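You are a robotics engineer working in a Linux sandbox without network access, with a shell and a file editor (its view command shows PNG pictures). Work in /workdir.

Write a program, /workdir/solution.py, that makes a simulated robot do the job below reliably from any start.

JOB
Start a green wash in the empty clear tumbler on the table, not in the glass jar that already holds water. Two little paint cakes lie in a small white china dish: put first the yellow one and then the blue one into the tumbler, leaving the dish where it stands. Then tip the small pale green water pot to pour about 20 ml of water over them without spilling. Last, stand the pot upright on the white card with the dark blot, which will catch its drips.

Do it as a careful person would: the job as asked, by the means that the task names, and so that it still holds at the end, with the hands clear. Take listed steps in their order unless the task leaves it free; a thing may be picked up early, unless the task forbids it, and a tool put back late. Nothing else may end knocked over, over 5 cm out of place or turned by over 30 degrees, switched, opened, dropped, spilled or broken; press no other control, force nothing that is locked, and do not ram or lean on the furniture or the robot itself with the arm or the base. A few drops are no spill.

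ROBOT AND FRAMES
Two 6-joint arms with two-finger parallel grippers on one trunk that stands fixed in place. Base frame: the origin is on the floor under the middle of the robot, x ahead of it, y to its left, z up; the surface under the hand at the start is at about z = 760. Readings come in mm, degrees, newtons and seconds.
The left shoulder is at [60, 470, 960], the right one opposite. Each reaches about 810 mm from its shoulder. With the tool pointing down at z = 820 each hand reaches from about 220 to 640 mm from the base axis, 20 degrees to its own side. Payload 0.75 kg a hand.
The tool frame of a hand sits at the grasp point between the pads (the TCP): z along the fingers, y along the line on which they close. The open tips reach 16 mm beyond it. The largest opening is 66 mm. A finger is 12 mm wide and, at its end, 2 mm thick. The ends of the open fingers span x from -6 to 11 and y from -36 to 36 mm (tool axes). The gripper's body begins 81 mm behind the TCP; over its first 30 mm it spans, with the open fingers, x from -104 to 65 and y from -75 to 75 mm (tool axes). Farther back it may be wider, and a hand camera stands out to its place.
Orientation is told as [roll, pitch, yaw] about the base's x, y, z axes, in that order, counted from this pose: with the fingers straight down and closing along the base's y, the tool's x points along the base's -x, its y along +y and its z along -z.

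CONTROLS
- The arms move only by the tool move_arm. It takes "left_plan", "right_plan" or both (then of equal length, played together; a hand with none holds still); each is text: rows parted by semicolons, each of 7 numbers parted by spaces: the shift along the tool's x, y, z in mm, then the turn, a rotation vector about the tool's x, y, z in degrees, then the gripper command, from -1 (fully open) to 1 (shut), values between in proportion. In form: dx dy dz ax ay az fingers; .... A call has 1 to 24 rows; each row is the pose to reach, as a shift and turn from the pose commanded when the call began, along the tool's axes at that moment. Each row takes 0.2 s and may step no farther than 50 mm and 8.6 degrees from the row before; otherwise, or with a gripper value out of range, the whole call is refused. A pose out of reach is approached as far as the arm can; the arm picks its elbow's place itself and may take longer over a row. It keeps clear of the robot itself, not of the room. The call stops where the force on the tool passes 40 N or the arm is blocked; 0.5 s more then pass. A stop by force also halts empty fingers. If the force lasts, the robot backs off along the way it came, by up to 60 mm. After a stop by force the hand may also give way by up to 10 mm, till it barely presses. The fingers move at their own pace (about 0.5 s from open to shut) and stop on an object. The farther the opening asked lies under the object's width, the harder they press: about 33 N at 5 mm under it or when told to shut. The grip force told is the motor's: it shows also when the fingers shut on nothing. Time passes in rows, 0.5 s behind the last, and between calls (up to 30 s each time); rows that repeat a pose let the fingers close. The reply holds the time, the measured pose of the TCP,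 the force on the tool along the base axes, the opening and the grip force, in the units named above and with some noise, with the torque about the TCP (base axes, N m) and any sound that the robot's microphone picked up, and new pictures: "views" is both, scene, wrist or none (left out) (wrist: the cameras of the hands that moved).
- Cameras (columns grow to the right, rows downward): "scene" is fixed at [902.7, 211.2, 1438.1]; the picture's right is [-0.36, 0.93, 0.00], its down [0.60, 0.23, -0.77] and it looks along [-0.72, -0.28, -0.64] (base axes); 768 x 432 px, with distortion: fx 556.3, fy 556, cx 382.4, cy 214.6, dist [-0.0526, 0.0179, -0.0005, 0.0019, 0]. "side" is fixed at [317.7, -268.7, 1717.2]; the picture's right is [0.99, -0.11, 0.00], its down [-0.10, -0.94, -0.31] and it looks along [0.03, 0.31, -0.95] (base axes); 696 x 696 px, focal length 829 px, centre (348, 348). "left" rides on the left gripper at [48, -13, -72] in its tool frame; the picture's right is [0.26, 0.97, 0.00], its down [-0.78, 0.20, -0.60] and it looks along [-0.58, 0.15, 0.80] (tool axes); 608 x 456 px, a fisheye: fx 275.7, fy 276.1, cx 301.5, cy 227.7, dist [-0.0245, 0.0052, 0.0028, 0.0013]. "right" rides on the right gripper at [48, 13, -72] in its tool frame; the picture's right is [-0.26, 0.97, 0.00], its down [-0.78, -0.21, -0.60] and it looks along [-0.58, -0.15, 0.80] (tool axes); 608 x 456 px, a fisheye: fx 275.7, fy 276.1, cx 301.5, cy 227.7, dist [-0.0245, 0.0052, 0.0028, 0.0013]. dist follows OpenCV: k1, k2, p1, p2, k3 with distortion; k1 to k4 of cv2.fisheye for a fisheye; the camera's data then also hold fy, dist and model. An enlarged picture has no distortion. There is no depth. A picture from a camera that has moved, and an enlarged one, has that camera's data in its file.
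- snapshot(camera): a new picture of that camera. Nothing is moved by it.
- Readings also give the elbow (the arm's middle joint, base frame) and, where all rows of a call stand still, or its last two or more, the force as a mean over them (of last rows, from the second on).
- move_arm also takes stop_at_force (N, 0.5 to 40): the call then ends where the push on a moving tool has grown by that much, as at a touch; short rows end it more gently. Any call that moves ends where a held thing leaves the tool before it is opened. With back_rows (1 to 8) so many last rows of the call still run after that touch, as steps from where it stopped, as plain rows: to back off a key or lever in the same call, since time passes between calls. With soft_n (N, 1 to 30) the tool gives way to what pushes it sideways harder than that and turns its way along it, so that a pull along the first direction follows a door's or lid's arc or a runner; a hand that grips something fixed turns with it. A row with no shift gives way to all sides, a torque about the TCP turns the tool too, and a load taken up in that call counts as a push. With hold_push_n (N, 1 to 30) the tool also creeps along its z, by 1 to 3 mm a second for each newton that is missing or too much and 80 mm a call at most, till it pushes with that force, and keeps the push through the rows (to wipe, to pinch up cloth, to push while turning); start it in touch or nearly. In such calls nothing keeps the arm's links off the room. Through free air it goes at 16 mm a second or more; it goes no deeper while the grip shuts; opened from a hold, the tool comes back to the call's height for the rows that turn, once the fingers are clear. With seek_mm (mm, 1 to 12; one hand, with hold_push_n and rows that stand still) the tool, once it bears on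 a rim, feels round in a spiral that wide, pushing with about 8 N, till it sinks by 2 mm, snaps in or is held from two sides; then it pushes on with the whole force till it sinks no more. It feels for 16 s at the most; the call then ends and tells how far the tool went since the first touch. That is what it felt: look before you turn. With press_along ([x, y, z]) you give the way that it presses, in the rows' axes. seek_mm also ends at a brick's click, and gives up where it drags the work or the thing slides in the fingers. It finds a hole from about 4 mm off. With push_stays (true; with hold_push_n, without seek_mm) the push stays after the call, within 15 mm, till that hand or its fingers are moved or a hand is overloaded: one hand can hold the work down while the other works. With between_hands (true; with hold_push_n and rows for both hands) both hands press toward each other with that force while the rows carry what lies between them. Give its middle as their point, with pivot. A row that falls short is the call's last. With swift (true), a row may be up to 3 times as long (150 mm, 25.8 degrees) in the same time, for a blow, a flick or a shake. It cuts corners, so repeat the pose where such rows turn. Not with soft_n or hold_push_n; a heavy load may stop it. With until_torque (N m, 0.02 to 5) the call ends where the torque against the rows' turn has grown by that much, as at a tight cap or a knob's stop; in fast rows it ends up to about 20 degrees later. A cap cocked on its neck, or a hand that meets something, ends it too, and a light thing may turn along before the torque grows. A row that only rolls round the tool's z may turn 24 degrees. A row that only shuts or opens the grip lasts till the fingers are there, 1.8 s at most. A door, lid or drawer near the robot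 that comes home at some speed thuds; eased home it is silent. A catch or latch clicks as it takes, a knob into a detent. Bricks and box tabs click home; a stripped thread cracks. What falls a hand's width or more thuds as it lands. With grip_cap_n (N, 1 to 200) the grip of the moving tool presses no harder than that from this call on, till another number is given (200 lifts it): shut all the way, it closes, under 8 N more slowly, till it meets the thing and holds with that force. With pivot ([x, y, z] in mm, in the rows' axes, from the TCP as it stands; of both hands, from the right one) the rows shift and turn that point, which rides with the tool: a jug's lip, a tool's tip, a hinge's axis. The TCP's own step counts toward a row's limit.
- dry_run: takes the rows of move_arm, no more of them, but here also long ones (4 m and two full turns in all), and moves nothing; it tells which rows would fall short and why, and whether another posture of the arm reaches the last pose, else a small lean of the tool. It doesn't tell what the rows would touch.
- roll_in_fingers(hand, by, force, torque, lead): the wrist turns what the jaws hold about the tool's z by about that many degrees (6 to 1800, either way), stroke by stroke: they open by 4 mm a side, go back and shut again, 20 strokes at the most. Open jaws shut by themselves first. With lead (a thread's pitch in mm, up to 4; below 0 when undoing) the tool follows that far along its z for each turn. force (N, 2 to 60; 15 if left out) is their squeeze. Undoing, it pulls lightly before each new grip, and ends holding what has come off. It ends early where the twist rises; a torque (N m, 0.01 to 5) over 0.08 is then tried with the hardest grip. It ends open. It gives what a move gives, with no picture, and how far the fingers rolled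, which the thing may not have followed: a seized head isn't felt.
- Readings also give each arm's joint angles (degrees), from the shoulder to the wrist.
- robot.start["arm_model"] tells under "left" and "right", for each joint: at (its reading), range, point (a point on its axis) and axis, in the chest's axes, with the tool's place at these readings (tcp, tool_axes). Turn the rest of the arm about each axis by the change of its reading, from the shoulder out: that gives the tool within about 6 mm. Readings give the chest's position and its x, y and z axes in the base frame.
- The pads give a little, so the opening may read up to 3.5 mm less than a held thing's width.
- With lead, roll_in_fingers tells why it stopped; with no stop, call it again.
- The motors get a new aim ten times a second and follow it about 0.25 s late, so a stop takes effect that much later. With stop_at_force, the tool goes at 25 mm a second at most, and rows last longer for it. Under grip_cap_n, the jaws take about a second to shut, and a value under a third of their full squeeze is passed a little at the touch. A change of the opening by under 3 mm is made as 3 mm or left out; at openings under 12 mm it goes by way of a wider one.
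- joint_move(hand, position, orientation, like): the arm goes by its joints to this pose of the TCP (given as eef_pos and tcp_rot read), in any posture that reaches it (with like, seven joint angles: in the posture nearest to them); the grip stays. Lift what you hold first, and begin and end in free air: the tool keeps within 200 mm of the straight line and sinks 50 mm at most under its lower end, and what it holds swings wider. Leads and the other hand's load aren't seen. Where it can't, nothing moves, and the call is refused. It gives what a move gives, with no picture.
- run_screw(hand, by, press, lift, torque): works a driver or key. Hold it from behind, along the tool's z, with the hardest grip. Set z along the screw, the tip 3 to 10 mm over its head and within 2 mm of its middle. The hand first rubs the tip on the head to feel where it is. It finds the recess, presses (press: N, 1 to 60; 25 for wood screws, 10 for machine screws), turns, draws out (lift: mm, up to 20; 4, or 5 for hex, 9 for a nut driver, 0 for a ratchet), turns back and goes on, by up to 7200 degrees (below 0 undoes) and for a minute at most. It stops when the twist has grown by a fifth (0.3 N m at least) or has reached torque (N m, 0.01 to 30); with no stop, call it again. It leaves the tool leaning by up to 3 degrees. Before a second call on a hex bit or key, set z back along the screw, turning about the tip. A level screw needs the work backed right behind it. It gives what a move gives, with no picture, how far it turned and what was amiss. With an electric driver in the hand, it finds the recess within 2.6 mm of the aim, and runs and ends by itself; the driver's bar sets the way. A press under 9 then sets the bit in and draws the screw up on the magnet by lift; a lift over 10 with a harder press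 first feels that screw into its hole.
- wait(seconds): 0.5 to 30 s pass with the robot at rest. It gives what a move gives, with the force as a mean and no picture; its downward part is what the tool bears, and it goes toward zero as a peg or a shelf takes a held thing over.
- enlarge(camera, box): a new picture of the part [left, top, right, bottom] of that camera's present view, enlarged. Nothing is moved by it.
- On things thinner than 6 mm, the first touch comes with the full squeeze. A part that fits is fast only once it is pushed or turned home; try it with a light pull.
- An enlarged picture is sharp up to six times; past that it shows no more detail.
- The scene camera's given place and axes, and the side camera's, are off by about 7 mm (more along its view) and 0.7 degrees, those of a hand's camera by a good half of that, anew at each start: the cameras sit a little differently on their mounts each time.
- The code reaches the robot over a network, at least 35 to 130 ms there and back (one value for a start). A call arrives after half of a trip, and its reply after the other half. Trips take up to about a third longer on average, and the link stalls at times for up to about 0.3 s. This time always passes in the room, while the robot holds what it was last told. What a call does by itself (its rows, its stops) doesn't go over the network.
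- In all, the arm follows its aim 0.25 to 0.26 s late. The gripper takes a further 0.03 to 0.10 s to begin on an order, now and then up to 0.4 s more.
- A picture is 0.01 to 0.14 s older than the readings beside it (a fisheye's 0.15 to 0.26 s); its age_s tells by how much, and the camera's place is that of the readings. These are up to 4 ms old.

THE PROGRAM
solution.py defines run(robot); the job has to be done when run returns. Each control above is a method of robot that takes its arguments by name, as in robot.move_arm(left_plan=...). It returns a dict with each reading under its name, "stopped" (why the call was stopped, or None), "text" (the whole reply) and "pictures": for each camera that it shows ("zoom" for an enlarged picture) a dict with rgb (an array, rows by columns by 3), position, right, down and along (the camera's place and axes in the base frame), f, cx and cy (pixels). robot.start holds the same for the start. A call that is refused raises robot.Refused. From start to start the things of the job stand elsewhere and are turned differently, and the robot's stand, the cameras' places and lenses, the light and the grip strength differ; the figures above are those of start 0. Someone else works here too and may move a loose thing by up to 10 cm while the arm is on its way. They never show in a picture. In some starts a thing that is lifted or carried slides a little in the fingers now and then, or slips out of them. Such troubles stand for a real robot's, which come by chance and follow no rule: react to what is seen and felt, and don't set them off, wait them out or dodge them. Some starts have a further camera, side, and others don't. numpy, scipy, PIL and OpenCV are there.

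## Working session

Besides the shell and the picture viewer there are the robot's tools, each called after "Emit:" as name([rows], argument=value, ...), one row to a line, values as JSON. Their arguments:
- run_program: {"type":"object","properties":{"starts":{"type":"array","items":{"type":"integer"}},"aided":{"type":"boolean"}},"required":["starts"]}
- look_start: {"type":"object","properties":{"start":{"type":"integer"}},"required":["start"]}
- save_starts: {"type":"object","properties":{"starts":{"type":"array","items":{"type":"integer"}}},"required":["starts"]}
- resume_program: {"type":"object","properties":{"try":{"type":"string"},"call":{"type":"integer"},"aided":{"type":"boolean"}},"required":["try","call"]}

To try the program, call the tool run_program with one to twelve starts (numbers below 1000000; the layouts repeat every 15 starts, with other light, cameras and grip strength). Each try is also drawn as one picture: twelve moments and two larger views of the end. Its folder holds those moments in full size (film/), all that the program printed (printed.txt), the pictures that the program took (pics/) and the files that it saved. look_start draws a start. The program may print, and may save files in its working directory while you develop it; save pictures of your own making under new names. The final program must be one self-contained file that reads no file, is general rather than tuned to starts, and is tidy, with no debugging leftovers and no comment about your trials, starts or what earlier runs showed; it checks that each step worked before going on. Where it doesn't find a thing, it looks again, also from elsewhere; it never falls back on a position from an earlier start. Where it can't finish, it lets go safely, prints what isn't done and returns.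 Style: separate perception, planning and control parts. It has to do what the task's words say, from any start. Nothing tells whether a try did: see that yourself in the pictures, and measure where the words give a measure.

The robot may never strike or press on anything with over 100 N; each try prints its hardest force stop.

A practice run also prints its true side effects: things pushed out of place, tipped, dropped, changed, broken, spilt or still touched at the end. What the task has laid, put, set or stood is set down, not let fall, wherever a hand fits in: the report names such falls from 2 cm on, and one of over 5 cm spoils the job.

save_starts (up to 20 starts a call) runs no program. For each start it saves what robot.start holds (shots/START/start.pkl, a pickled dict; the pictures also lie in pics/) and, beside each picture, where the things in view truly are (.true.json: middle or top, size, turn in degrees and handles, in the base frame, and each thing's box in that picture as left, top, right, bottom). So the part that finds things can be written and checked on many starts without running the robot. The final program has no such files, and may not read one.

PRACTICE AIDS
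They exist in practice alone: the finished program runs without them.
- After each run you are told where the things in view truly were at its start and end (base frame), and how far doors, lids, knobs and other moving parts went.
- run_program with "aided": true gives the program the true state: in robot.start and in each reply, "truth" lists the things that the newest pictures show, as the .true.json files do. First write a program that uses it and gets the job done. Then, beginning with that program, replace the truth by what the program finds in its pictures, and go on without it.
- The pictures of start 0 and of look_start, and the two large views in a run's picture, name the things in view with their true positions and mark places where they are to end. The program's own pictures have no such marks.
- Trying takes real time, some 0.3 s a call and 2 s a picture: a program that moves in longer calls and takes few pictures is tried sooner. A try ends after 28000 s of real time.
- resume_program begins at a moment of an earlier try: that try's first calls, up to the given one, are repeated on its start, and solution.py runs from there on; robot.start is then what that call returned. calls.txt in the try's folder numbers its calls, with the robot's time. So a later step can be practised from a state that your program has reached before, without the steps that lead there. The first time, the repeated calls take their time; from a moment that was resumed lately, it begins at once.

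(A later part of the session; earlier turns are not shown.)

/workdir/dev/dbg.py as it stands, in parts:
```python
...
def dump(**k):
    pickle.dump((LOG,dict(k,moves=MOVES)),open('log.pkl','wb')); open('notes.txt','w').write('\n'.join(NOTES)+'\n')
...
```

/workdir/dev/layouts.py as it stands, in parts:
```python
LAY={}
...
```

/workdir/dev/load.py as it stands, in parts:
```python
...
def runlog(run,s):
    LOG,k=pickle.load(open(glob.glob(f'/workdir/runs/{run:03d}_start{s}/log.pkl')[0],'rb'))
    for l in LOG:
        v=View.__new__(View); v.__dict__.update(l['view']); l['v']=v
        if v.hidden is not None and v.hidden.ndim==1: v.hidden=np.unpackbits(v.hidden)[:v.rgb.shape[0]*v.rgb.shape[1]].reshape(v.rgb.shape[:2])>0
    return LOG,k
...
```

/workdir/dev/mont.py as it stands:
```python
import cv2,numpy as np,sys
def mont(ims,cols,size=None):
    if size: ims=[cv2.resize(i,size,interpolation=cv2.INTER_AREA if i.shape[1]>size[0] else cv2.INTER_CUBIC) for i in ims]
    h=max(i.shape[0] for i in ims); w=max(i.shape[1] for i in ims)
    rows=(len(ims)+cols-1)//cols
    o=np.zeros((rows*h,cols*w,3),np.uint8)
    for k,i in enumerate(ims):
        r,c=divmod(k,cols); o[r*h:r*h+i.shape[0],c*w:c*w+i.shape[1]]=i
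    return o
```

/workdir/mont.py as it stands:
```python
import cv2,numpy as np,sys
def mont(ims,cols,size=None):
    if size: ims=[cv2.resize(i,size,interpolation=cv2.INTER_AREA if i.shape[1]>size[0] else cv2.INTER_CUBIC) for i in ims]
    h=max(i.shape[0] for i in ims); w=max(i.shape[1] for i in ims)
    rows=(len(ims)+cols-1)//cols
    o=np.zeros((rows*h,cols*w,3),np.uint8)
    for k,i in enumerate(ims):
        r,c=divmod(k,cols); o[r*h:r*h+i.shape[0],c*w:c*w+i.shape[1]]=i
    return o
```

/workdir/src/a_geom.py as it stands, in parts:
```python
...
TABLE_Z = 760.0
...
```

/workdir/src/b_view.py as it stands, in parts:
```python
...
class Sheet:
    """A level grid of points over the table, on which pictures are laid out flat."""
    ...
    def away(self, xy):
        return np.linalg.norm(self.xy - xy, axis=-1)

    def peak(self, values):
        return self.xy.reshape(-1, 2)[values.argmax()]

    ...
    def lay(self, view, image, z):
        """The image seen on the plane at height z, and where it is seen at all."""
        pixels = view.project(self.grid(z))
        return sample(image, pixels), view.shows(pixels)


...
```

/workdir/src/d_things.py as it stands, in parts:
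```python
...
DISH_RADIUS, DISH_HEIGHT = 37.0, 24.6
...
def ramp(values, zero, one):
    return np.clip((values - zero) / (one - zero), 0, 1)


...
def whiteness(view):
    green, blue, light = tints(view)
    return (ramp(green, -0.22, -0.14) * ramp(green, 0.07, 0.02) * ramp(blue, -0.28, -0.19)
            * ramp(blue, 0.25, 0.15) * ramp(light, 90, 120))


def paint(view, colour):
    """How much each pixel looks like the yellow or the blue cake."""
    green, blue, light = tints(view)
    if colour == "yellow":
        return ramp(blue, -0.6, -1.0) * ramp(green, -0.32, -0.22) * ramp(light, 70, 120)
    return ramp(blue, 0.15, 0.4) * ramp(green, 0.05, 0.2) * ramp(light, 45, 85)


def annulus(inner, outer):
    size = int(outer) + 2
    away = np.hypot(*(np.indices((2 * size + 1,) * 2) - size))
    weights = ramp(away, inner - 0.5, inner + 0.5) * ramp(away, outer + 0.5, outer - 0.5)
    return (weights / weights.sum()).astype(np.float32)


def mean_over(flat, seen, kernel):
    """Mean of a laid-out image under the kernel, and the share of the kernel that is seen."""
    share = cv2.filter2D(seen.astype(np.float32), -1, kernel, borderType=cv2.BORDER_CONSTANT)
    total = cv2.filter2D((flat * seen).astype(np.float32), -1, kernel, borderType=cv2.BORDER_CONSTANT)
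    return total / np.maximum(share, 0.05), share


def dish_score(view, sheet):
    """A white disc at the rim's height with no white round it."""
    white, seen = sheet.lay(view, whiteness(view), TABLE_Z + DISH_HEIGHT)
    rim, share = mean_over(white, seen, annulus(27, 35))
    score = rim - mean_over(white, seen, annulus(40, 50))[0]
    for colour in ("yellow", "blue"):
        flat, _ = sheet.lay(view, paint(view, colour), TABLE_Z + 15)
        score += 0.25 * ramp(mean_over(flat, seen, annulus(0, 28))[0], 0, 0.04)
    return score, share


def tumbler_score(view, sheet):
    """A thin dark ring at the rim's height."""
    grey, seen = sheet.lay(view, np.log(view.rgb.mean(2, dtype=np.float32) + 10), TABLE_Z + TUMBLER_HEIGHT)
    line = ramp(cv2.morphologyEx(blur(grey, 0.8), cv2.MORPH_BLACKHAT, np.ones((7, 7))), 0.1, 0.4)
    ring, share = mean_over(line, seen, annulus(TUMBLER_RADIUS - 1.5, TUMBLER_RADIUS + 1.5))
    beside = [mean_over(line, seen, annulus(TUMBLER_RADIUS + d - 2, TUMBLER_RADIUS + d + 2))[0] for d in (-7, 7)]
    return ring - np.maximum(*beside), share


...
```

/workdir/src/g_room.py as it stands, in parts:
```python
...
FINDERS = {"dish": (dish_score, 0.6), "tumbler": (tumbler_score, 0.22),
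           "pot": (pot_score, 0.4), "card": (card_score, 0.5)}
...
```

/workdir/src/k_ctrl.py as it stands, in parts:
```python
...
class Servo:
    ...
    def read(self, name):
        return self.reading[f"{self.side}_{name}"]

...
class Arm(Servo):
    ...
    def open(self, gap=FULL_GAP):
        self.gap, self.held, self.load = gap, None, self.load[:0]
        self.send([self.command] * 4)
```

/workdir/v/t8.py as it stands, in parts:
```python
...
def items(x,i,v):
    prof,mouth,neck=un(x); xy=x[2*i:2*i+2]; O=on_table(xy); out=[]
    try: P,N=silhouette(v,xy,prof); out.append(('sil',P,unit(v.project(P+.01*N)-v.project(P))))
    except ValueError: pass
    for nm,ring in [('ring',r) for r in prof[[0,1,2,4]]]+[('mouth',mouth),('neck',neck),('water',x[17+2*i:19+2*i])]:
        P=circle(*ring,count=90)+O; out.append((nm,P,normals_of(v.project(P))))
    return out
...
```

```bash
cd /workdir && cat src/k_ctrl.py src/h_arm.py src/e_cake.py dev/dbg.py
```

```text
# ======================================================================================
# Control
# ======================================================================================

ROW_MM, ROW_DEGREES, ROW_SECONDS, MOST_ROWS = 49.0, 8.4, 0.2, 24
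LEARNT_MISS = np.array([4, 4, 4, 0.8, 0.8, 0.8])
PARKING = np.array([260.0, 480.0, 1045.0])


class Servo:
    """Brings one soft-jointed arm to joint angles, as its motors read them.

    A joint stands still till its command leads it by some angle. The commands allow for this
    friction, for the sag under the arm's weight, and for a bias that is learnt from every move.
    """

    def __init__(self, robot, side):
        self.robot, self.side = robot, side
        self.linkage = Linkage(robot.start, side)
        self.reading = robot.start
        self.gap = FULL_GAP
        self.bias = np.zeros(6)
        self.command = self.command_for(self.joints)

    def read(self, name):
        return self.reading[f"{self.side}_{name}"]

    @property
    def read_pose(self):
        axes = Rotation.from_euler("xyz", self.read("tcp_rot"), degrees=True).as_matrix() @ TOOL_DOWN
        return pose(self.read("eef_pos"), axes)

    @property
    def joints(self):
        rough = self.linkage.from_reading(self.read("joint angles"))
        fine = self.linkage.joints(self.read_pose, margin=-15)
        return fine if fine is not None and np.abs(fine - rough).max() < 1 else rough

    def command_for(self, q, way=0):
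        """The commanded pose under which joints that move in these directions (-1, 0 or 1) come to q."""
        stretch = (self.linkage.distance(self.linkage.wrist(q)) - 450) / 100
        friction = np.array([0.12, 1.1 + 0.14 * stretch, 0.45, 0.07, 0.16, 0.07])
        sag = np.array([0, -1.19 - 0.3 * stretch, -0.22, 0, -0.12, 0])
        return nudged(self.linkage.tool(q + sag + friction * way), self.bias)

    def send(self, commands, **options):
        """Plays commanded poses, a row or more for each. Returns whether they ran to their end."""
        tools = [self.command]
        for tool in commands:
            last = tools[-1]
            count = int(np.max(np.divide(pose_gap(last, tool), (ROW_MM, ROW_DEGREES)))) + 1
            tools += [blend(last, tool, k / count) for k in range(1, count + 1)]
        for first in range(1, len(tools), MOST_ROWS):
            steps = [inverse(tools[first - 1]) @ tool for tool in tools[first:first + MOST_ROWS]]
            rows = [[*step[:3, 3], *turn_of(step[:3, :3]), 1 - 2 * self.gap / FULL_GAP] for step in steps]
            plan = ";".join(" ".join(f"{n:.3f}" for n in row) for row in rows)
            self.reading = self.robot.move_arm(**{f"{self.side}_plan": plan}, **options)
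            if self.reading["stopped"]:
                self.command = self.command_for(self.joints)
                return False
        self.command = tools[-1]
        return True

    def play(self, path, **options):
        """Plays joint angles, one set a row, and learns from where the arm comes to rest."""
        commands, anchor, way = [], self.joints, np.zeros(6)
        for q in path:
            moved = np.abs(q - anchor) > 0.06
            way, anchor = np.where(moved, np.sign(q - anchor), way), np.where(moved, q, anchor)
            commands.append(self.command_for(q, way))
        if not self.send(commands + commands[-1:], **options):
            return False
        wanted, reached = self.linkage.tool(path[-1]), self.read_pose
        miss = np.r_[wanted[:3, 3] - reached[:3, 3], turn_of(wanted[:3, :3] @ reached[:3, :3].T)]
        self.bias += 0.5 * np.clip(miss, -LEARNT_MISS, LEARNT_MISS)
        return True

    def follow(self, path, pace=200.0, turn_pace=35.0, **options):
        """Moves through joint waypoints, starting and ending softly. Paces are the highest speeds a second."""
        path = np.vstack([self.joints, path])
        path = np.vstack([np.linspace(a, b, int(np.abs(b - a).max() / 2) + 1, endpoint=False)
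                          for a, b in zip(path, path[1:])] + [path[-1]])
        tools = [self.linkage.tool(q) for q in path]
        gaps = np.array([pose_gap(a, b) for a, b in zip(tools, tools[1:])])
        seconds = np.maximum(np.max(gaps / [pace, turn_pace], axis=1), np.abs(np.diff(path, axis=0)).max(1) / 50)
        clock = np.r_[0, np.cumsum(seconds + 1e-6)]
        rows = max(2, int(np.ceil(1.5 * clock[-1] / ROW_SECONDS)))
        calls = -(-rows // (MOST_ROWS - 2))
        part = np.linspace(0, 1, -(-rows // calls) + 1)[1:]
        for call in range(calls):
            times = (call + part * part * (3 - 2 * part)) * clock[-1] / calls
            if not self.play(np.array([np.interp(times, clock, q) for q in path.T]).T, **options):
                return False
        return True

    def relax(self, rows=1, **options):
        """Takes the strain off the joints, so that they don't creep on."""
        return self.send([self.command_for(self.joints)] * rows, **options)


class Arm(Servo):
    """An arm that knows where its tool truly is, by locating its hand camera on the table map."""

    def __init__(self, robot, side):
        super().__init__(robot, side)
        self.view = View(robot.start["pictures"][side])
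        self.view.balance()
        self.mount = self.told_mount = inverse(self.read_pose) @ self.view.told
        self.model = self.linkage
        self.outward = np.array([1, np.sign(self.linkage.shoulder[1]), 1])
        self.table = None
        self.located = False
        self.parked = False
        self.held, self.load = None, np.zeros((0, 3))

    @property
    def pose(self):
        return self.model.tool(self.joints)

    @property
    def points(self):
        """Points on the hand and on what it holds, in the tool frame."""
        return np.vstack([hand_points(self.read("finger_gap")), self.load])

    @property
    def holding(self):
        return self.gap == 0 and self.read("finger_gap") > 3

    def calibrate(self, views):
        """Finds how the camera sits on the hand, from its views with open fingers."""
        self.mount = calibrate_mount(views, self.told_mount)
        for view in views:
            view.pose = view.told @ inverse(self.told_mount) @ self.mount
            view.hidden = hand_shadow(view, view.pose @ inverse(self.mount), FULL_GAP)

    def believe(self, view):
        """Corrects the arm's model by a view whose true pose is known."""
        self.model = self.linkage.corrected(view.told @ inverse(self.told_mount), view.pose @ inverse(self.mount))

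    def look(self):
        """A view from the hand at rest, located on the table map where that can be done."""
        self.relax(rows=2, views="wrist")
        view = View(self.reading["pictures"][self.side])
        view.pose, view.gain = self.pose @ self.mount, self.view.gain
        view.hidden = hand_shadow(view, self.pose, self.read("finger_gap"))
        if len(self.load):
            view.hidden |= shadow(view, self.pose, [self.load])
        view.balance()
        self.view = view
        self.located = self.table is not None and (self.table.locate(view) or self.table.locate(view, search=70))
        if self.located:
            self.believe(view)
        return view

    def enlarge(self, point, radius):
        """An enlarged view of what lies round a point of the last view."""
        half = max(radius / self.view.mm_per_pixel(point), 40)
        middle = np.clip(self.view.project(point), 10, self.view.size - 10)
        box = np.r_[np.maximum(middle - half, 0), np.minimum(middle + half, self.view.size)]
        zoom = View(self.robot.enlarge(camera=self.side, box=[int(n) for n in box])["pictures"]["zoom"])
        zoom.pose, zoom.gain = self.view.pose @ inverse(self.view.told) @ zoom.told, self.view.gain
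        zoom.hidden = hand_shadow(zoom, self.view.pose @ inverse(self.mount), self.read("finger_gap"))
        return zoom

    def move(self, path, pace, turn_pace):
        if path is None:
            raise Trouble(f"a pose is out of the {self.side} arm's reach")
        self.parked = False
        if not self.follow(path, pace, turn_pace):
            raise Trouble(f"the {self.side} arm was stopped: {self.reading['stopped']}")

    def travel(self, q):
        """Swings to a posture, high above the things on the table."""
        path = None if q is None else route(self.model, self.joints, q, self.points)
        self.move(path, *((150, 35) if self.holding else (230, 40)))

    def glide(self, *tools, pace=100.0, turn_pace=30.0):
        """Moves the tool along straight lines through the poses."""
        self.move(self.model.trace(straight(self.pose, *tools), margin=-4), pace, turn_pace)

    def settle(self, tool, tolerance, tries=3):
        """Corrects the tool's pose till the fingertips are within the tolerance, or the tries are used up."""
        for _ in range(tries):
            if np.linalg.norm(apply(tool, TIP_MIDDLE) - apply(self.pose, TIP_MIDDLE)) < tolerance:
                return
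            self.glide(tool, pace=50)

    def rise(self, back=0.0):
        """Draws the hand back along its fingers by so much, and then up to the travel height."""
        if apply(self.pose, self.points)[:, 2].min() > TRAVEL_Z - 10:
            return
        drawn = self.pose @ pose(-UP * back)
        path = self.model.trace(straight(self.pose, drawn, raised(drawn, self.points)), margin=-4)
        if path is None:
            path = [self.joints]
            while apply(self.model.tool(path[-1]), self.points)[:, 2].min() < TRAVEL_Z:
                path.append(path[-1] - np.eye(6)[1])
        self.move(path, 100, 30)

    def park(self):
        """Takes the hand aside, out of the other's way and of the cameras' sight of the things."""
        if not self.parked:
            self.rise()
            self.travel(overhead(self.model, PARKING * self.outward))
            self.parked = True

    def shut(self, force):
        """Shuts the fingers and returns the gap that is left."""
        self.gap = 0.0
        self.send([self.command] * 6, grip_cap_n=force)
        return self.read("finger_gap")

    def lower(self, rest):
        """Lowers what the hand holds gently, to a little under the pose in which it rests."""
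        self.glide(shifted(rest, UP * 6), pace=60)
        self.settle(shifted(rest, UP * 6), 1.5)
        self.glide(shifted(rest, -UP * 2), pace=15)

    def open(self, gap=FULL_GAP):
        self.gap, self.held, self.load = gap, None, self.load[:0]
        self.send([self.command] * 4)


# ======================================================================================
# Planning: the arm and the hand
# ======================================================================================

UPPER_ARM, ELBOW_SET, FOREARM, HAND_LENGTH = 305.85, 11.23, 300.0, 199.7
JOINT_LOW = np.array([-170.0, -95.0, 27.0, -165.0, 10.0, -170.0])
JOINT_HIGH = np.array([170.0, 66.0, 160.0, 165.0, 118.0, 170.0])


def about_y(angle):
    c, s = np.cos(np.radians(angle)), np.sin(np.radians(angle))
    return np.array([[c, 0, s], [0, 1, 0], [-s, 0, c]])


def about_z(angle):
    c, s = np.cos(np.radians(angle)), np.sin(np.radians(angle))
    return np.array([[c, -s, 0], [s, c, 0], [0, 0, 1]])


class Linkage:
    """Kinematics of one arm. Joints: waist, shoulder, elbow, forearm roll, wrist pitch, wrist roll."""

    def __init__(self, start, side):
        model = start["arm_model"][side]
        self.shoulder = np.add(start["chest position"], model["point"][1])
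        mirror = np.sign(model["axis"][0][2])
        self.signs = np.array([mirror, 1, 1, mirror, 1, mirror])
        self.lean, self.roll = np.eye(3), 0.0

    def corrected(self, read, true):
        """A copy that gives the true tool pose near the place where one read and one true pose were taken."""
        other = copy.copy(self)
        other.shoulder = self.shoulder + true[:3, 3] - read[:3, 3]
        other.roll = turn_of(read[:3, :3].T @ true[:3, :3])[2]
        other.lean = true[:3, :3] @ about_z(-other.roll) @ read[:3, :3].T
        return other

    def from_reading(self, angles):
        return np.delete(angles, 2) * self.signs

    def wrist(self, q):
        reach = (about_y(q[1] + ELBOW_SET) @ UP) * UPPER_ARM + (about_y(q[1] + q[2]) @ UP) * FOREARM
        return self.shoulder + about_z(q[0]) @ reach

    def tool(self, q):
        axes = about_z(q[0]) @ about_y(q[1] + q[2]) @ about_z(q[3]) @ about_y(q[4]) @ about_z(q[5])
        return pose(self.wrist(q) + HAND_LENGTH * axes[:, 2], self.lean @ axes @ about_z(self.roll))

    def joints(self, tool, margin=0.0):
        """The joint angles (elbow up, wrist bent forward) that give a tool pose, or None."""
        axes = self.lean.T @ tool[:3, :3] @ about_z(-self.roll)
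        reach = tool[:3, 3] - HAND_LENGTH * axes[:, 2] - self.shoulder
        cosine = (reach @ reach - UPPER_ARM ** 2 - FOREARM ** 2) / (2 * UPPER_ARM * FOREARM)
        if abs(cosine) >= 1:
            return None
        bend = np.arccos(cosine)
        upper = (np.arctan2(np.hypot(reach[0], reach[1]), reach[2])
                 - np.arctan2(FOREARM * np.sin(bend), UPPER_ARM + FOREARM * cosine))
        arm = np.array([azimuth_of(reach), np.degrees(upper) - ELBOW_SET, np.degrees(bend) + ELBOW_SET])
        m = (about_z(arm[0]) @ about_y(arm[1] + arm[2])).T @ axes
        wrist = np.degrees([np.arctan2(m[1, 2], m[0, 2]), np.arccos(np.clip(m[2, 2], -1, 1)),
                            np.arctan2(m[2, 1], -m[2, 0])])
        q = np.concatenate([arm, wrist])
        return q if np.all(q > JOINT_LOW + margin) and np.all(q < JOINT_HIGH - margin) else None

    def trace(self, tools, margin=0.0):
        """Postures along closely spaced tool poses, or None where the arm cannot follow them smoothly."""
        path = []
        for tool in tools:
            q = self.joints(tool, margin)
            if q is None or path and np.abs(q - path[-1]).max() > 35:
                return None
            path.append(q)

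    def radial(self, point):
        """Azimuth of a point as seen from the shoulder."""
        return azimuth_of(np.asarray(point)[:2] - self.shoulder[:2])

    def distance(self, point):
        return np.linalg.norm(np.asarray(point)[:2] - self.shoulder[:2])


def discomfort(path):
    """Grows as joints come near the ends of their range, the straight wrist among them."""
    margin = np.minimum(path - JOINT_LOW, JOINT_HIGH - path).reshape(-1, 6).min(0)
    return np.exp(-margin / 8).sum()


def straight(*tools, step=8.0):
    """Closely spaced poses along straight lines through the given ones."""
    out = [tools[0]]
    for a, b in zip(tools, tools[1:]):
        count = int(np.max(np.divide(pose_gap(a, b), (step, step / 2.5)))) + 1
        out += [blend(a, b, k / count) for k in range(1, count + 1)]
    return out


def tool_at(tips, axes):
    """The tool pose with these axes that has its fingertips at a point."""
    return pose(tips - axes @ TIP_MIDDLE, axes)


def box_points(low, high, step):
    """Points on the faces of a box."""
    axes = [np.linspace(a, b, int(np.ceil((b - a) / step)) + 1) for a, b in zip(low, high)]
    points = np.stack(np.meshgrid(*axes), -1).reshape(-1, 3)
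    return points[np.any((points == low) | (points == high), axis=1)]


BODY = np.vstack([box_points(low, high, 12) for low, high in (
    ((-30, -75, -115), (30, 75, -81)),
    ((-104, -30, -150), (-30, 30, -81)),
    ((30, -35, -110), (65, 35, -62)),
    ((-45, -45, -200), (45, 45, -115)))])


def finger_points(gap, back):
    """Points on the outside of both fingers, at the given distances from their ends."""
    corners = finger_corners(gap, back)
    following = np.roll(corners, 1, axis=1)
    points = np.vstack([corners + part * (following - corners) for part in (0, 0.25, 0.5, 0.75)]).reshape(-1, 3)
    return np.vstack([points, points * [1, -1, 1]])


def hand_points(gap):
    return np.vstack([finger_points(gap, np.arange(0, 97, 6)), BODY])

# ======================================================================================
# Perception: the paint cakes
# ======================================================================================

CAKE_HALF = np.array([12.0, 8.0, 4.0])
CAKE_CORNERS = (np.indices((2, 2, 2)).reshape(3, -1).T * 2 - 1) * CAKE_HALF
LABEL_FRAME = np.array([[sx * x, sy * y, CAKE_HALF[2]] for sx in (-1, 1) for sy in (-1, 1)
                        for x, y in ((10.25, 4.9), (9.85, 5.7), (9.05, 6.1))])
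OTHER_COLOUR = {"yellow": "blue", "blue": "yellow"}


def cake_mask(view, colour):
    """Pixels of a cake's own colour, without the glow that it casts on white china."""
    r, g, b = np.moveaxis(view.colours(1.0), -1, 0)
    strength, least = (g - b, 0.55) if colour == "yellow" else (b - r, 0.3)
    likely = paint(view, colour) > 0.5
    if likely.sum() < 20:
        return likely
    hue = (g > 0.7 * r) & (b < 0.6 * g) if colour == "yellow" else b > 1.2 * g
    mask = (hue & (strength > least * np.percentile(strength[likely], 80))).astype(np.uint8)
    return cv2.morphologyEx(mask, cv2.MORPH_CLOSE, np.ones((9, 9))) > 0


def thinned(pixels, most=120):
    return np.asarray(pixels[::len(pixels) // most + 1], float)


def cake_marks(view, colour, near, radius):
    """Of the largest patch of a cake's colour near a point: its outline, which of that is a
    free edge, and the pixels of the dark frame printed on it. None if there is no such patch."""
    pixel = view.mm_per_pixel(near)
    outlines = cv2.findContours(cake_mask(view, colour).astype(np.uint8), cv2.RETR_EXTERNAL, cv2.CHAIN_APPROX_NONE)[0]
    outlines = [o for o in outlines if np.linalg.norm(o[:, 0].mean(0) - view.project(near)) * pixel < radius]
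    outline = max(outlines, key=cv2.contourArea, default=None)
    if outline is None or cv2.contourArea(outline) * pixel ** 2 < 60:
        return None
    patch = cv2.fillPoly(np.zeros(view.hidden.shape, np.uint8), [outline], 1)
    inside = cv2.distanceTransform(patch, cv2.DIST_L2, 3) * pixel > 0.8
    light = view.colours(1.0)[..., 1 if colour == "yellow" else 2]
    width = 2 * int(0.8 / pixel) + 1
    dark = inside & (light < 0.75 * cv2.morphologyEx(light, cv2.MORPH_CLOSE, np.ones((width, width))))
    covers = cake_mask(view, OTHER_COLOUR[colour]) | view.hidden
    outline = thinned(outline[:, 0])
    away = sample(cv2.distanceTransform((~covers).astype(np.uint8), cv2.DIST_L2, 3), outline[None])[0]
    return outline, (away * pixel > 1.5) & view.shows(outline), thinned(np.argwhere(dark)[:, ::-1], 200)


def beyond_hull(corners, pixels):
    """How far pixels lie outside the convex hull of some corners (below 0 inside)."""
    hull = corners[cv2.convexHull(corners.astype(np.float32), returnPoints=False)[:, 0]]
    along = unit(np.roll(hull, -1, 0) - hull)
    normals = np.c_[along[:, 1], -along[:, 0]]
    return np.max(pixels @ normals.T - np.sum(hull * normals, 1), axis=1)


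def fit_cake(views, colour, near, radius=45.0):
    """The pose of a cake near a point, from two or more close views, or None.

    Its sides may be too dark to show their colour, so the outline may run anywhere between
    that of the upper face and that of the whole cake.
    """
    seen = [(view, *marks) for view in views if (marks := cake_marks(view, colour, near, radius))]
    if len(seen) < 2:
        return None

    def misfit(change, start):
        cake = nudged(start, change)
        corners = apply(cake, CAKE_CORNERS - 0.15 * np.sign(CAKE_CORNERS))
        axis = np.abs(start[2, :3]).argmax()
        upper = CAKE_CORNERS[:, axis] * start[2, axis] > 0
        gaps = []
        for view, outline, free, frame in seen:
            pixels, pixel = view.project(corners), view.mm_per_pixel(near)
            whole, face = beyond_hull(pixels, outline), beyond_hull(pixels[upper], outline)
            gaps.append(pixel * (np.maximum(whole, 0) + free * (np.minimum(face, 0) + 0.1 * np.minimum(whole, 0))))
            gaps.append(pixel * beyond_hull(view.project(apply(cake, LABEL_FRAME)), frame))
        return np.concatenate(gaps + [change / 30])

    flat = seen[0][0].on_plane(seen[0][1], near[2])[:, :2]
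    middle, sides, angle = cv2.minAreaRect(flat.astype(np.float32))
    yaw = turn(UP * (angle + 90 * (sides[0] < sides[1])))
    lies = [[0, 0, 0], [0, 0, 90], *(sign * np.array(lie) for sign in (1, -1)
                                     for lie in ([35, 0, 0], [90, 0, 0], [0, 35, 0], [0, 80, 0]))]
    starts = [pose([*middle, near[2]], yaw @ turn(lie)) for lie in lies]
    fits = [(least_squares(misfit, np.zeros(6), args=(start,), bounds=(-40, 40), loss="cauchy", f_scale=0.5,
                           max_nfev=25), start) for start in starts]
    fit, start = min(fits, key=lambda pair: pair[0].cost)
    views[0].info = np.percentile(np.abs(fit.fun[:-6]), 70)
    return nudged(start, fit.x) if np.percentile(np.abs(fit.fun[:-6]), 70) < 0.8 else None


def paint_within(view, colour, middle, radius):
    """Square millimetres of a cake's colour that a view shows on a level disc."""
    sheet = Sheet(middle[:2] - radius, middle[:2] + radius)
    flat, seen = sheet.lay(view, paint(view, colour), middle[2])
    return np.sum(flat * seen * (sheet.away(middle[:2]) < radius))



import pickle,time,traceback
np.set_printoptions(suppress=True,precision=2,linewidth=200)
LOG=[];MOVES=[];NOTES=[];STAGE=['']
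def keep(tag,view,**k):
    d=dict(view.__dict__); d['hidden']=None if view.hidden is None else np.packbits(view.hidden); LOG.append(dict(tag=tag,view=d,stage=STAGE[0],n=len(MOVES),**k))
def say(*a): NOTES.append(f'[{len(MOVES)}/{len(LOG)}] '+' '.join(str(np.round(x,2)) if isinstance(x,(float,np.floating,np.ndarray)) else str(x) for x in a))
def wrap(owner,name,after):
    g=globals(); f=getattr(owner,name) if owner else g[name]
    def w(*a,**k):
        r=f(*a,**k); after(r,*a,**k); return r
    setattr(owner,name,w) if owner else g.__setitem__(name,w)
_send=Servo.send
def _logged(self,commands,**o):
    b=self.joints; c0=self.command.copy(); t0=self.reading['clock']; r=_send(self,commands,**o)
    MOVES.append(dict(side=self.side,stage=STAGE[0],before=b,c0=c0,cmds=np.array(commands),after=self.joints,t0=t0,t=self.reading['clock'],stopped=self.reading['stopped'],F=self.read('wrist_force'),gap=self.read('finger_gap'),pose=self.pose,text=self.reading['text'],truth=self.reading.get('truth')))
    if self.reading['stopped']: say('STOP',self.reading['stopped'])
    for line in self.reading['text'].split('\n'):
        if 'sound' in line or 'hear' in line: say('SOUND',line[:150])
    return r
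Servo.send=_logged
wrap(Arm,'look',lambda r,a:(keep('look',r,side=a.side,located=a.located,tool=a.pose,truth=a.reading.get('truth')),a.table is not None and not a.located and say('NOT LOCATED',getattr(r,'info',0))))
wrap(Arm,'enlarge',lambda r,a,*x:keep('zoom',r,side=a.side))
wrap(Room,'fixed_views',lambda r,*x:[keep('fixed',v) for v in r])
wrap(Room,'find',lambda r,room,*v:say('find',r,room.places))
wrap(Room,'rescale',lambda r,room,v,rad:say('rescale',rad))
wrap(Arm,'shut',lambda r,a,f:say('shut',r,'tips',apply(a.pose,TIP_MIDDLE)))
wrap(Arm,'open',lambda r,a,*g:say('open',a.read('finger_gap'),'tips',apply(a.pose,TIP_MIDDLE)))
wrap(Arm,'glide',lambda r,a,*t,**k:say('glide',apply(t[-1],TIP_MIDDLE),'miss',apply(a.pose,TIP_MIDDLE)-apply(t[-1],TIP_MIDDLE),pose_gap(a.pose,t[-1])[1],'F',a.read('wrist_force')))
wrap(None,'fit_rim',lambda r,v,e,*x:say('rim',e.__name__,*r))
wrap(None,'fit_card',lambda r,*x:say('card',*r))
wrap(None,'fit_pot',lambda r,v,g,**k:say('pot',r[0][:3,3],'tilt',tilt_of(r[0]),'sup',r[1],'from guess',(inverse(g)@r[0])[:3,3],angle_between(g[:3,2],r[0][:3,2])))
wrap(None,'water_level',lambda r,v,p:say('level',r,v.info,r and water_below(r)))
wrap(None,'fit_cake',lambda r,v,c,*x:say('cake',c,None if r is None else f'{r[:3,3]} long {r[:3,0]} up {r[:3,2]}',getattr(v[0],'info',0)))
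wrap(None,'paint_within',lambda r,v,c,*x:say('paint',c,r))
wrap(None,'plan_cake_grip',lambda r,*x:say('plan grip',apply(r[0],TIP_MIDDLE),'x',r[0][:3,0],'z',r[0][:3,2],r[1]))
wrap(None,'plan_release',lambda r,*x:say('plan release',apply(r,TIP_MIDDLE),'x',r[:3,0],'z',r[:3,2]))
wrap(Bench,'recover',lambda r,*x:say('RECOVERED'))
_att=Bench.attempt
def _attempt(self,step):
    STAGE[0]=step.__name__; say('=====',STAGE[0],'clock',self.arm.reading['clock'],'cpu',time.process_time()); return _att(self,step)
Bench.attempt=_attempt
wrap(None,'plan_set_down',lambda r,*x:say('plan set down',*[apply(t,TIP_MIDDLE) for t in r]))
wrap(None,'cake_spots',lambda r,v,c,n:say('spots',c,r))
wrap(Pot,'tip',lambda r,p,st,e:say('tip',st,'to',e,'got',tilt_of(p.bench.arm.pose@p.bench.arm.held),'lip',lip_of(p.bench.arm.pose@p.bench.arm.held)[0],'clock',p.bench.arm.reading['clock']))
wrap(Pot,'pour_once',lambda r,p,l:say('POURED',p.poured,'left',p.water,'wanted',l))
_ref=Room.refresh
def _refresh(self,views):
    b=dict(self.places); _ref(self,views)
    for n in b:
        if np.any(b[n]!=self.places[n]): say('MOVED',n,b[n],self.places[n])
Room.refresh=_refresh
_init=Trouble.__init__
def _ti(self,*a): _init(self,*a); say('TROUBLE',*a)
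Trouble.__init__=_ti
def dump(**k):
    pickle.dump((LOG,dict(k,moves=MOVES)),open('log.pkl','wb')); open('notes.txt','w').write('\n'.join(NOTES)+'\n')
_run=run
def run(robot):
    try: _run(robot)
    finally: dump()
```

```bash
cd /workdir && cat dev/load.py v/n.sh v/m.py; grep -n -v glide runs/035_start14/notes.txt | tail -50
```

```text
import sys,time,pickle,glob,os
sys.path.insert(0,'/workdir/dev')
from mont import mont
for _f in sorted(glob.glob('/workdir/src/*.py')): exec(compile(open(_f).read(),_f,'exec'))
np.set_printoptions(suppress=True,precision=2,linewidth=200)
STARTS=[0,3,7,12,14,19,20,26]
def rpose(r,h): return pose(r[h+'_eef_pos'],Rotation.from_euler('xyz',r[h+'_tcp_rot'],degrees=True).as_matrix()@TOOL_DOWN)
def getlog(s):
    L=pickle.load(open(f'/workdir/runs/007_start{s}/log.pkl','rb'))
    for l in L: l['v']=View(l['pic'])
    return L
def located(s):
    f=f'/workdir/v/loc{s}.pkl'; L=getlog(s)
    if not os.path.exists(f):
        for l in L:
            if not l['zoom']: l['v'].balance()
        t=time.time()
        hands=[[l['v'] for l in L if l['cam']==h and l['tag'] in('survey','start')][::-1] for h in('left','right')]
        M,placed=map_table([l['v'] for l in L if l['tag']=='clear'],hands); print(s,'map',len(placed),'of',6+sum(l['tag']=='clear' for l in L),round(time.time()-t,1))
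        for k,l in enumerate(L):
            v=l['v']
            if l['tag'].endswith('w'):
                ref=hands[l['cam']=='right'][0]; v.pose=v.told@inverse(ref.told)@ref.pose
                t=time.time();ok=M.locate(v); ok or print('   ',l['tag'],ok,getattr(v,'info',0),round(time.time()-t,1))
            if l['zoom']: p=L[k-1]['v']; v.pose=p.pose@inverse(p.told)@v.told; v.gain=p.gain
        pickle.dump([(l['v'].pose,l['v'].gain) for l in L],open(f,'wb'))
    for l,(p,g) in zip(L,pickle.load(open(f,'rb'))): l['v'].pose=p; l['v'].gain=g
    return L
def gettruth(s): return {t['name']:t for t in pickle.load(open(f'/workdir/runs/007_start{s}/log.pkl','rb'))[0]['read']['truth']}
from plot import plot
def runlog(run,s):
    LOG,k=pickle.load(open(glob.glob(f'/workdir/runs/{run:03d}_start{s}/log.pkl')[0],'rb'))
    for l in LOG:
        v=View.__new__(View); v.__dict__.update(l['view']); l['v']=v
        if v.hidden is not None and v.hidden.ndim==1: v.hidden=np.unpackbits(v.hidden)[:v.rgb.shape[0]*v.rgb.shape[1]].reshape(v.rgb.shape[:2])>0
    return LOG,k
def show(ims,cols,size=None): cv2.imwrite('/workdir/v/a.png',mont(ims,cols,size)[...,::-1])
#!/bin/bash
# brief notes of a run: v/n.sh RUN [start]
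for d in /workdir/runs/$1_start${2:-*}; do echo "--- $(basename $d)"; grep -E "=====|TROUBLE|MOVED|STOP|SOUND|NOT LOC|level|POURED|paint|shut" $d/notes.txt | sed 's/np.float..//g; s/ tips.*//; s/ cpu.*//; s/===== //; s/((.*))//' | cut -c1-110 | tr '\n' ';' ; echo; done
exec(open('/workdir/dev/load.py').read())
run,s=int(sys.argv[1]),int(sys.argv[2]); L,k=runlog(run,s)
idx=[int(a) for a in sys.argv[4:]]; cols=int(sys.argv[3]); w=min(608,1400//cols)
show([L[i]['v'].rgb for i in idx],cols,(w,w*3//4) if L[idx[0]]['tag']=='look' else (w,w))
print([(i,L[i]['tag']) for i in idx])
100:[117/67] RECOVERED
101:[120/70] MOVED dish [322.7   30.82] [371.7  150.82]
102:[120/71] pot [416.68 -72.99 760.  ] tilt 0.0 sup 0.83 from guess [0.67 0.47 0.  ] 0.0
103:[120/71] level 27.79 (np.float32(0.189), np.float64(0.006)) 33.94
104:[123/75] pot [416.8  -73.56 760.  ] tilt 0.0 sup 0.89 from guess [ 0.12 -0.57  0.  ] 0.0
106:[125/76] MOVED dish [371.7  150.82] [322.7   30.82]
107:[125/76] TROUBLE the dish has been moved
108:[128/76] open 65.9 tips [418.49 -77.14 885.11]
109:[128/76] RECOVERED
110:[131/79] MOVED dish [322.7   30.82] [371.7  150.82]
111:[131/80] pot [416.7  -73.11 760.  ] tilt 0.0 sup 0.77 from guess [-0.1   0.46  0.  ] 0.0
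112:[131/80] level 27.69 (np.float32(0.193), np.float64(0.007)) 33.79
113:[134/84] pot [417.24 -73.42 760.  ] tilt 0.0 sup 0.86 from guess [ 0.54 -0.32  0.  ] 0.0
115:[136/85] MOVED dish [371.7  150.82] [322.7   30.82]
116:[136/85] TROUBLE the dish has been moved
117:[139/85] open 65.9 tips [420.11 -74.8  886.01]
118:[139/85] RECOVERED
119:[142/88] MOVED dish [322.7   30.82] [371.7  150.82]
120:[142/89] pot [416.82 -73.03 760.  ] tilt 0.0 sup 0.83 from guess [-0.42  0.39  0.  ] 0.0
121:[142/89] level 27.77 (np.float32(0.191), np.float64(0.005)) 33.94
122:[145/93] pot [416.31 -73.36 760.  ] tilt 0.0 sup 0.87 from guess [-0.52 -0.33  0.  ] 0.0
124:[147/94] MOVED dish [371.7  150.82] [322.7   31.82]
125:[147/94] TROUBLE the dish has been moved
126:[150/94] open 65.9 tips [419.24 -76.58 885.98]
127:[150/94] RECOVERED
128:[153/97] MOVED dish [322.7   31.82] [371.7  150.82]
129:[153/98] pot [416.71 -73.01 760.  ] tilt 0.0 sup 0.84 from guess [0.4  0.36 0.  ] 0.0
130:[153/98] level 27.78 (np.float32(0.195), np.float64(0.007)) 33.94
131:[156/102] pot [416.89 -73.61 760.  ] tilt 0.0 sup 0.85 from guess [ 0.18 -0.6   0.  ] 0.0
133:[158/103] MOVED dish [371.7  150.82] [322.7   31.82]
134:[158/103] TROUBLE the dish has been moved
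135:[161/103] open 65.9 tips [420.59 -74.86 884.72]
136:[161/103] RECOVERED
137:[164/106] MOVED dish [322.7   31.82] [371.7  150.82]
138:[164/107] pot [416.69 -73.07 760.  ] tilt 0.0 sup 0.81 from guess [-0.2   0.54  0.  ] 0.0
139:[164/107] level 27.79 (np.float32(0.19), np.float64(0.006)) 33.94
140:[167/111] pot [416.23 -73.5  760.  ] tilt 0.0 sup 0.87 from guess [-0.46 -0.44  0.  ] 0.0
142:[169/112] MOVED dish [371.7  150.82] [322.7   31.82]
143:[169/112] TROUBLE the dish has been moved
144:[172/112] open 65.9 tips [418.5  -75.56 885.09]
145:[172/112] RECOVERED
146:[175/115] MOVED dish [322.7   31.82] [371.7  150.82]
147:[175/116] pot [416.68 -73.11 760.  ] tilt 0.0 sup 0.81 from guess [0.45 0.39 0.  ] 0.0
148:[175/116] level 27.74 (np.float32(0.193), np.float64(0.005)) 33.79
149:[178/120] pot [416.6 -73.4 760. ] tilt 0.0 sup 0.89 from guess [-0.08 -0.28  0.  ] 0.0
151:[180/121] MOVED dish [371.7  150.82] [322.7   31.82]
152:[180/121] TROUBLE the dish has been moved
153:[180/121] ===== withdraw clock 475.9 cpu 128.19
154:[183/121] open 65.9 tips [417.49 -76.26 884.91]
155:[183/121] RECOVERED
```

```bash
cd /workdir && ls -la runs/*/log.pkl | awk '{print $5, $9}' | tail -60; df -h /workdir | tail -1; ls runs/035_start14; cat runs/035_start14/printed.txt | tail; ls runs/035_start14/pics | head -20
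```

```text
24460439 runs/003_start0/log.pkl
31534909 runs/004_start0/log.pkl
33123635 runs/005_start0/log.pkl
33119453 runs/005_start1/log.pkl
33120866 runs/005_start8/log.pkl
20474899 runs/007_start0/log.pkl
20471886 runs/007_start12/log.pkl
20476058 runs/007_start14/log.pkl
20472856 runs/007_start19/log.pkl
20474696 runs/007_start20/log.pkl
20472004 runs/007_start26/log.pkl
20477454 runs/007_start3/log.pkl
20475263 runs/007_start7/log.pkl
43796 runs/010_start0/log.pkl
10841033 runs/011_start0/log.pkl
2589608 runs/012_start0/log.pkl
23373357 runs/013_start0/log.pkl
23372777 runs/013_start7/log.pkl
78268047 runs/014_start0/log.pkl
12027057 runs/015_start0/log.pkl
161672367 runs/016_start0/log.pkl
73787793 runs/030_start1/log.pkl
73793026 runs/030_start8/log.pkl
23953734 runs/031_start8/log.pkl
11007663 runs/032_start8/log.pkl
9557914 runs/033_start8/log.pkl
6093097 runs/034_start8/log.pkl
96756656 runs/035_start0/log.pkl
129615388 runs/035_start14/log.pkl
96776345 runs/035_start20/log.pkl
138043989 runs/035_start3/log.pkl
/dev/vda        252G  3.8G   78G   5% /
calls.txt
film
film.png
log.pkl
notes.txt
pics
printed.txt
solution.py
Trying again: the dish has been moved.
Trying again: the dish has been moved.
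Trying again: the dish has been moved.
Trying again: the dish has been moved.
Trying again: the dish has been moved.
Trying again: the dish has been moved.
Trying again: the dish has been moved.
Not done: pour the water; stand the pot on the card; take the hands away (the dish has been moved).
000_left.json
000_left.png
000_right.json
000_right.png
000_scene.json
000_scene.png
000_side.json
000_side.png
002_left.json
002_left.png
005_left.json
005_left.png
009_right.json
009_right.png
011_right.json
011_right.png
014_scene.json
014_scene.png
015_side.json
015_side.png
```

```bash
cd /workdir && cat dev/layouts.py && python3 - <<'E'
import re
s=open('src/d_things.py').read()
old=s[s.index('def dish_score'):s.index('def tumbler_score')]
new='''def dish_score(view, sheet):
    """A white disc at the rim's height with no white round it, the more so with the cakes in it."""
    white, seen = sheet.lay(view, whiteness(view), TABLE_Z + DISH_HEIGHT)
    rim, share = mean_over(white, seen, annulus(27, 35))
    cakes = [mean_over(sheet.lay(view, paint(view, colour), TABLE_Z + 15)[0], seen, annulus(0, 28))[0]
             for colour in ("yellow", "blue")]
    return (rim - mean_over(white, seen, annulus(40, 50))[0]) * (1 + 0.25 * ramp(np.array(cakes), 0, 0.04).sum(0)), share


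'''
open('src/d_things.py','w').write(s.replace(old,new))
E
cat > v/t20.py <<'E'
exec(open('/workdir/dev/load.py').read())
exec(open('/workdir/dev/layouts.py').read())
rows=[]
for run,s in [(35,0),(35,3),(35,14),(35,20),(30,1),(30,8)]:
    L,k=runlog(run,s)
    P={n:np.array(p,float) for n,p in LAY[s%15].items()}
    for i,l in enumerate(L):
        if l['tag']=='zoom' or (l['tag']=='look' and not l['located']): continue
        for n in FINDERS:
            sheet=Sheet(P[n]-180,P[n]+180); away=sheet.away(P[n])
            val,sh=FINDERS[n][0](l['v'],sheet)
            w=val*ramp(sh,0.5,0.9)
            f=w*((away>20)&(away<130))
            j=(val*(away<8)).argmax()
            rows.append((run,s,i,l['tag'],n,val.flat[j],sh[away<1].mean(),f.max(),sheet.peak(f)-P[n]))
pickle.dump(rows,open('v/t20.pkl','wb'))
E
time python3 v/t20.py
```

```text
LAY={}
for _s in range(15):
    import json
    _t={}
    for _f in glob.glob(f'/workdir/shots/{_s}/pics/*.true.json'):
        for _o in json.load(open(_f))['things']: _t[_o['name']]=np.array(_o['centre'][:2])
    LAY[_s]=dict(dish=_t['china tinting dish'],tumbler=_t['spare rinsing glass'],pot=_t['celadon water pot'],card=_t['blotted card'])
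ST=pickle.load(open('/workdir/shots/0/start.pkl','rb')); KIN={h:Linkage(ST,h) for h in('left','right')}
def cakes(d): return pose(on_table(d,8)+[-5,1,0],turn([0,0,90])),pose(on_table(d,16.1)+[5.4,-10.3,0],turn([0,10,0])@turn([0,0,88]))
real	2m21.355s
user	2m22.424s
sys	0m1.484s
```

```bash
cd /workdir && cat > v/t21.py <<'E'
import pickle,numpy as np
np.set_printoptions(suppress=True,precision=2,linewidth=200)
R=pickle.load(open('v/t20.pkl','rb'))
for n,least in (('dish',.6),('tumbler',.22),('pot',.4),('card',.5)):
    for tag in('look','fixed'):
        r=[x for x in R if x[4]==n and x[3]==tag]
        t=np.array([x[5] for x in r if x[6]>0.85]); f=np.array([x[7] for x in r])
        print(n,tag,len(r),'true pct',np.percentile(t,[0,5,10,25,50,100]),'false pct',np.percentile(f,[50,90,99,100]))
    for x in sorted([x for x in R if x[4]==n and x[7]>0.6*least],key=lambda x:-x[7])[:8]: print('   ',x[:4],np.round(x[5:8],2),x[8])
E
python3 v/t21.py
```

```text
dish look 205 true pct [0.71 0.93 0.98 1.   1.   1.47] false pct [0.22 0.38 0.44 0.48]
dish fixed 186 true pct [0.04 0.2  0.28 0.92 1.   1.42] false pct [0.25 0.3  0.48 0.49]
    (35, 0, 10, 'fixed') [0.96 1.   0.49] [ -9. -18.]
    (35, 3, 113, 'fixed') [0.57 1.   0.48] [-16.  13.]
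    (30, 8, 66, 'look') [1.23 1.   0.48] [ -9. -18.]
    (35, 3, 73, 'fixed') [0.57 1.   0.48] [-17.  11.]
    (35, 3, 122, 'fixed') [0.51 1.   0.47] [-16.  14.]
    (35, 14, 120, 'look') [0.   0.   0.46] [ -53. -118.]
    (35, 0, 20, 'fixed') [0.89 1.   0.45] [ -7. -19.]
    (35, 14, 102, 'look') [0.   0.   0.44] [ -53. -118.]
tumbler look 205 true pct [0.17 0.26 0.41 0.58 0.63 0.85] false pct [0.09 0.12 0.17 0.17]
tumbler fixed 186 true pct [0.04 0.23 0.36 0.6  0.7  0.9 ] false pct [0.16 0.21 0.25 0.29]
    (30, 8, 32, 'fixed') [0.59 1.   0.29] [  18. -128.]
    (30, 8, 51, 'fixed') [0.58 1.   0.29] [  17. -128.]
    (30, 1, 26, 'shot tip') [0.04 1.   0.25] [-99.   1.]
    (35, 3, 51, 'fixed') [0.61 1.   0.25] [75. -8.]
    (30, 1, 44, 'shot tip') [0.08 1.   0.24] [-37.  84.]
    (30, 8, 19, 'fixed') [0.59 1.   0.23] [  55. -114.]
    (35, 14, 33, 'fixed') [0.51 1.   0.23] [68. 27.]
    (30, 8, 20, 'fixed') [0.86 1.   0.23] [ 99. -69.]
pot look 205 true pct [ 0.    0.   -0.    0.    0.82  1.  ] false pct [0.   0.58 0.94 1.  ]
pot fixed 186 true pct [0.   0.   0.   0.   0.71 1.  ] false pct [0.52 0.69 1.   1.  ]
    (35, 3, 83, 'look') [-0.  1.  1.] [-38.  96.]
    (35, 3, 88, 'fixed') [0. 1. 1.] [-38.  98.]
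    (35, 3, 93, 'look') [-0.  1.  1.] [-37.  95.]
    (35, 3, 91, 'fixed') [0. 1. 1.] [-39.  96.]
    (35, 3, 95, 'fixed') [0.   1.   0.99] [-39.  96.]
    (35, 3, 97, 'look') [0.   1.   0.94] [-35.  95.]
    (35, 3, 101, 'fixed') [0.   1.   0.91] [-37. 107.]
    (35, 3, 89, 'look') [-0.    0.78  0.9 ] [-34.  96.]
card look 205 true pct [0.28 0.44 0.46 0.99 1.   1.  ] false pct [0.14 0.88 0.95 0.96]
card fixed 186 true pct [0.   0.   0.   0.51 1.   1.  ] false pct [0.88 0.94 0.95 0.95]
    (35, 3, 89, 'look') [1.   0.73 0.96] [-19.  -7.]
    (35, 3, 93, 'look') [1.   1.   0.95] [-19.  -7.]
    (35, 0, 29, 'look') [1.   1.   0.95] [ -3. -20.]
    (35, 0, 25, 'look') [1.   1.   0.95] [ -3. -20.]
    (35, 0, 47, 'look') [1.   1.   0.95] [ -3. -20.]
    (35, 0, 46, 'look') [1.   1.   0.95] [ -3. -20.]
    (35, 0, 28, 'look') [1.   1.   0.95] [ -3. -20.]
    (35, 0, 43, 'look') [1.   1.   0.95] [ -3. -20.]
```

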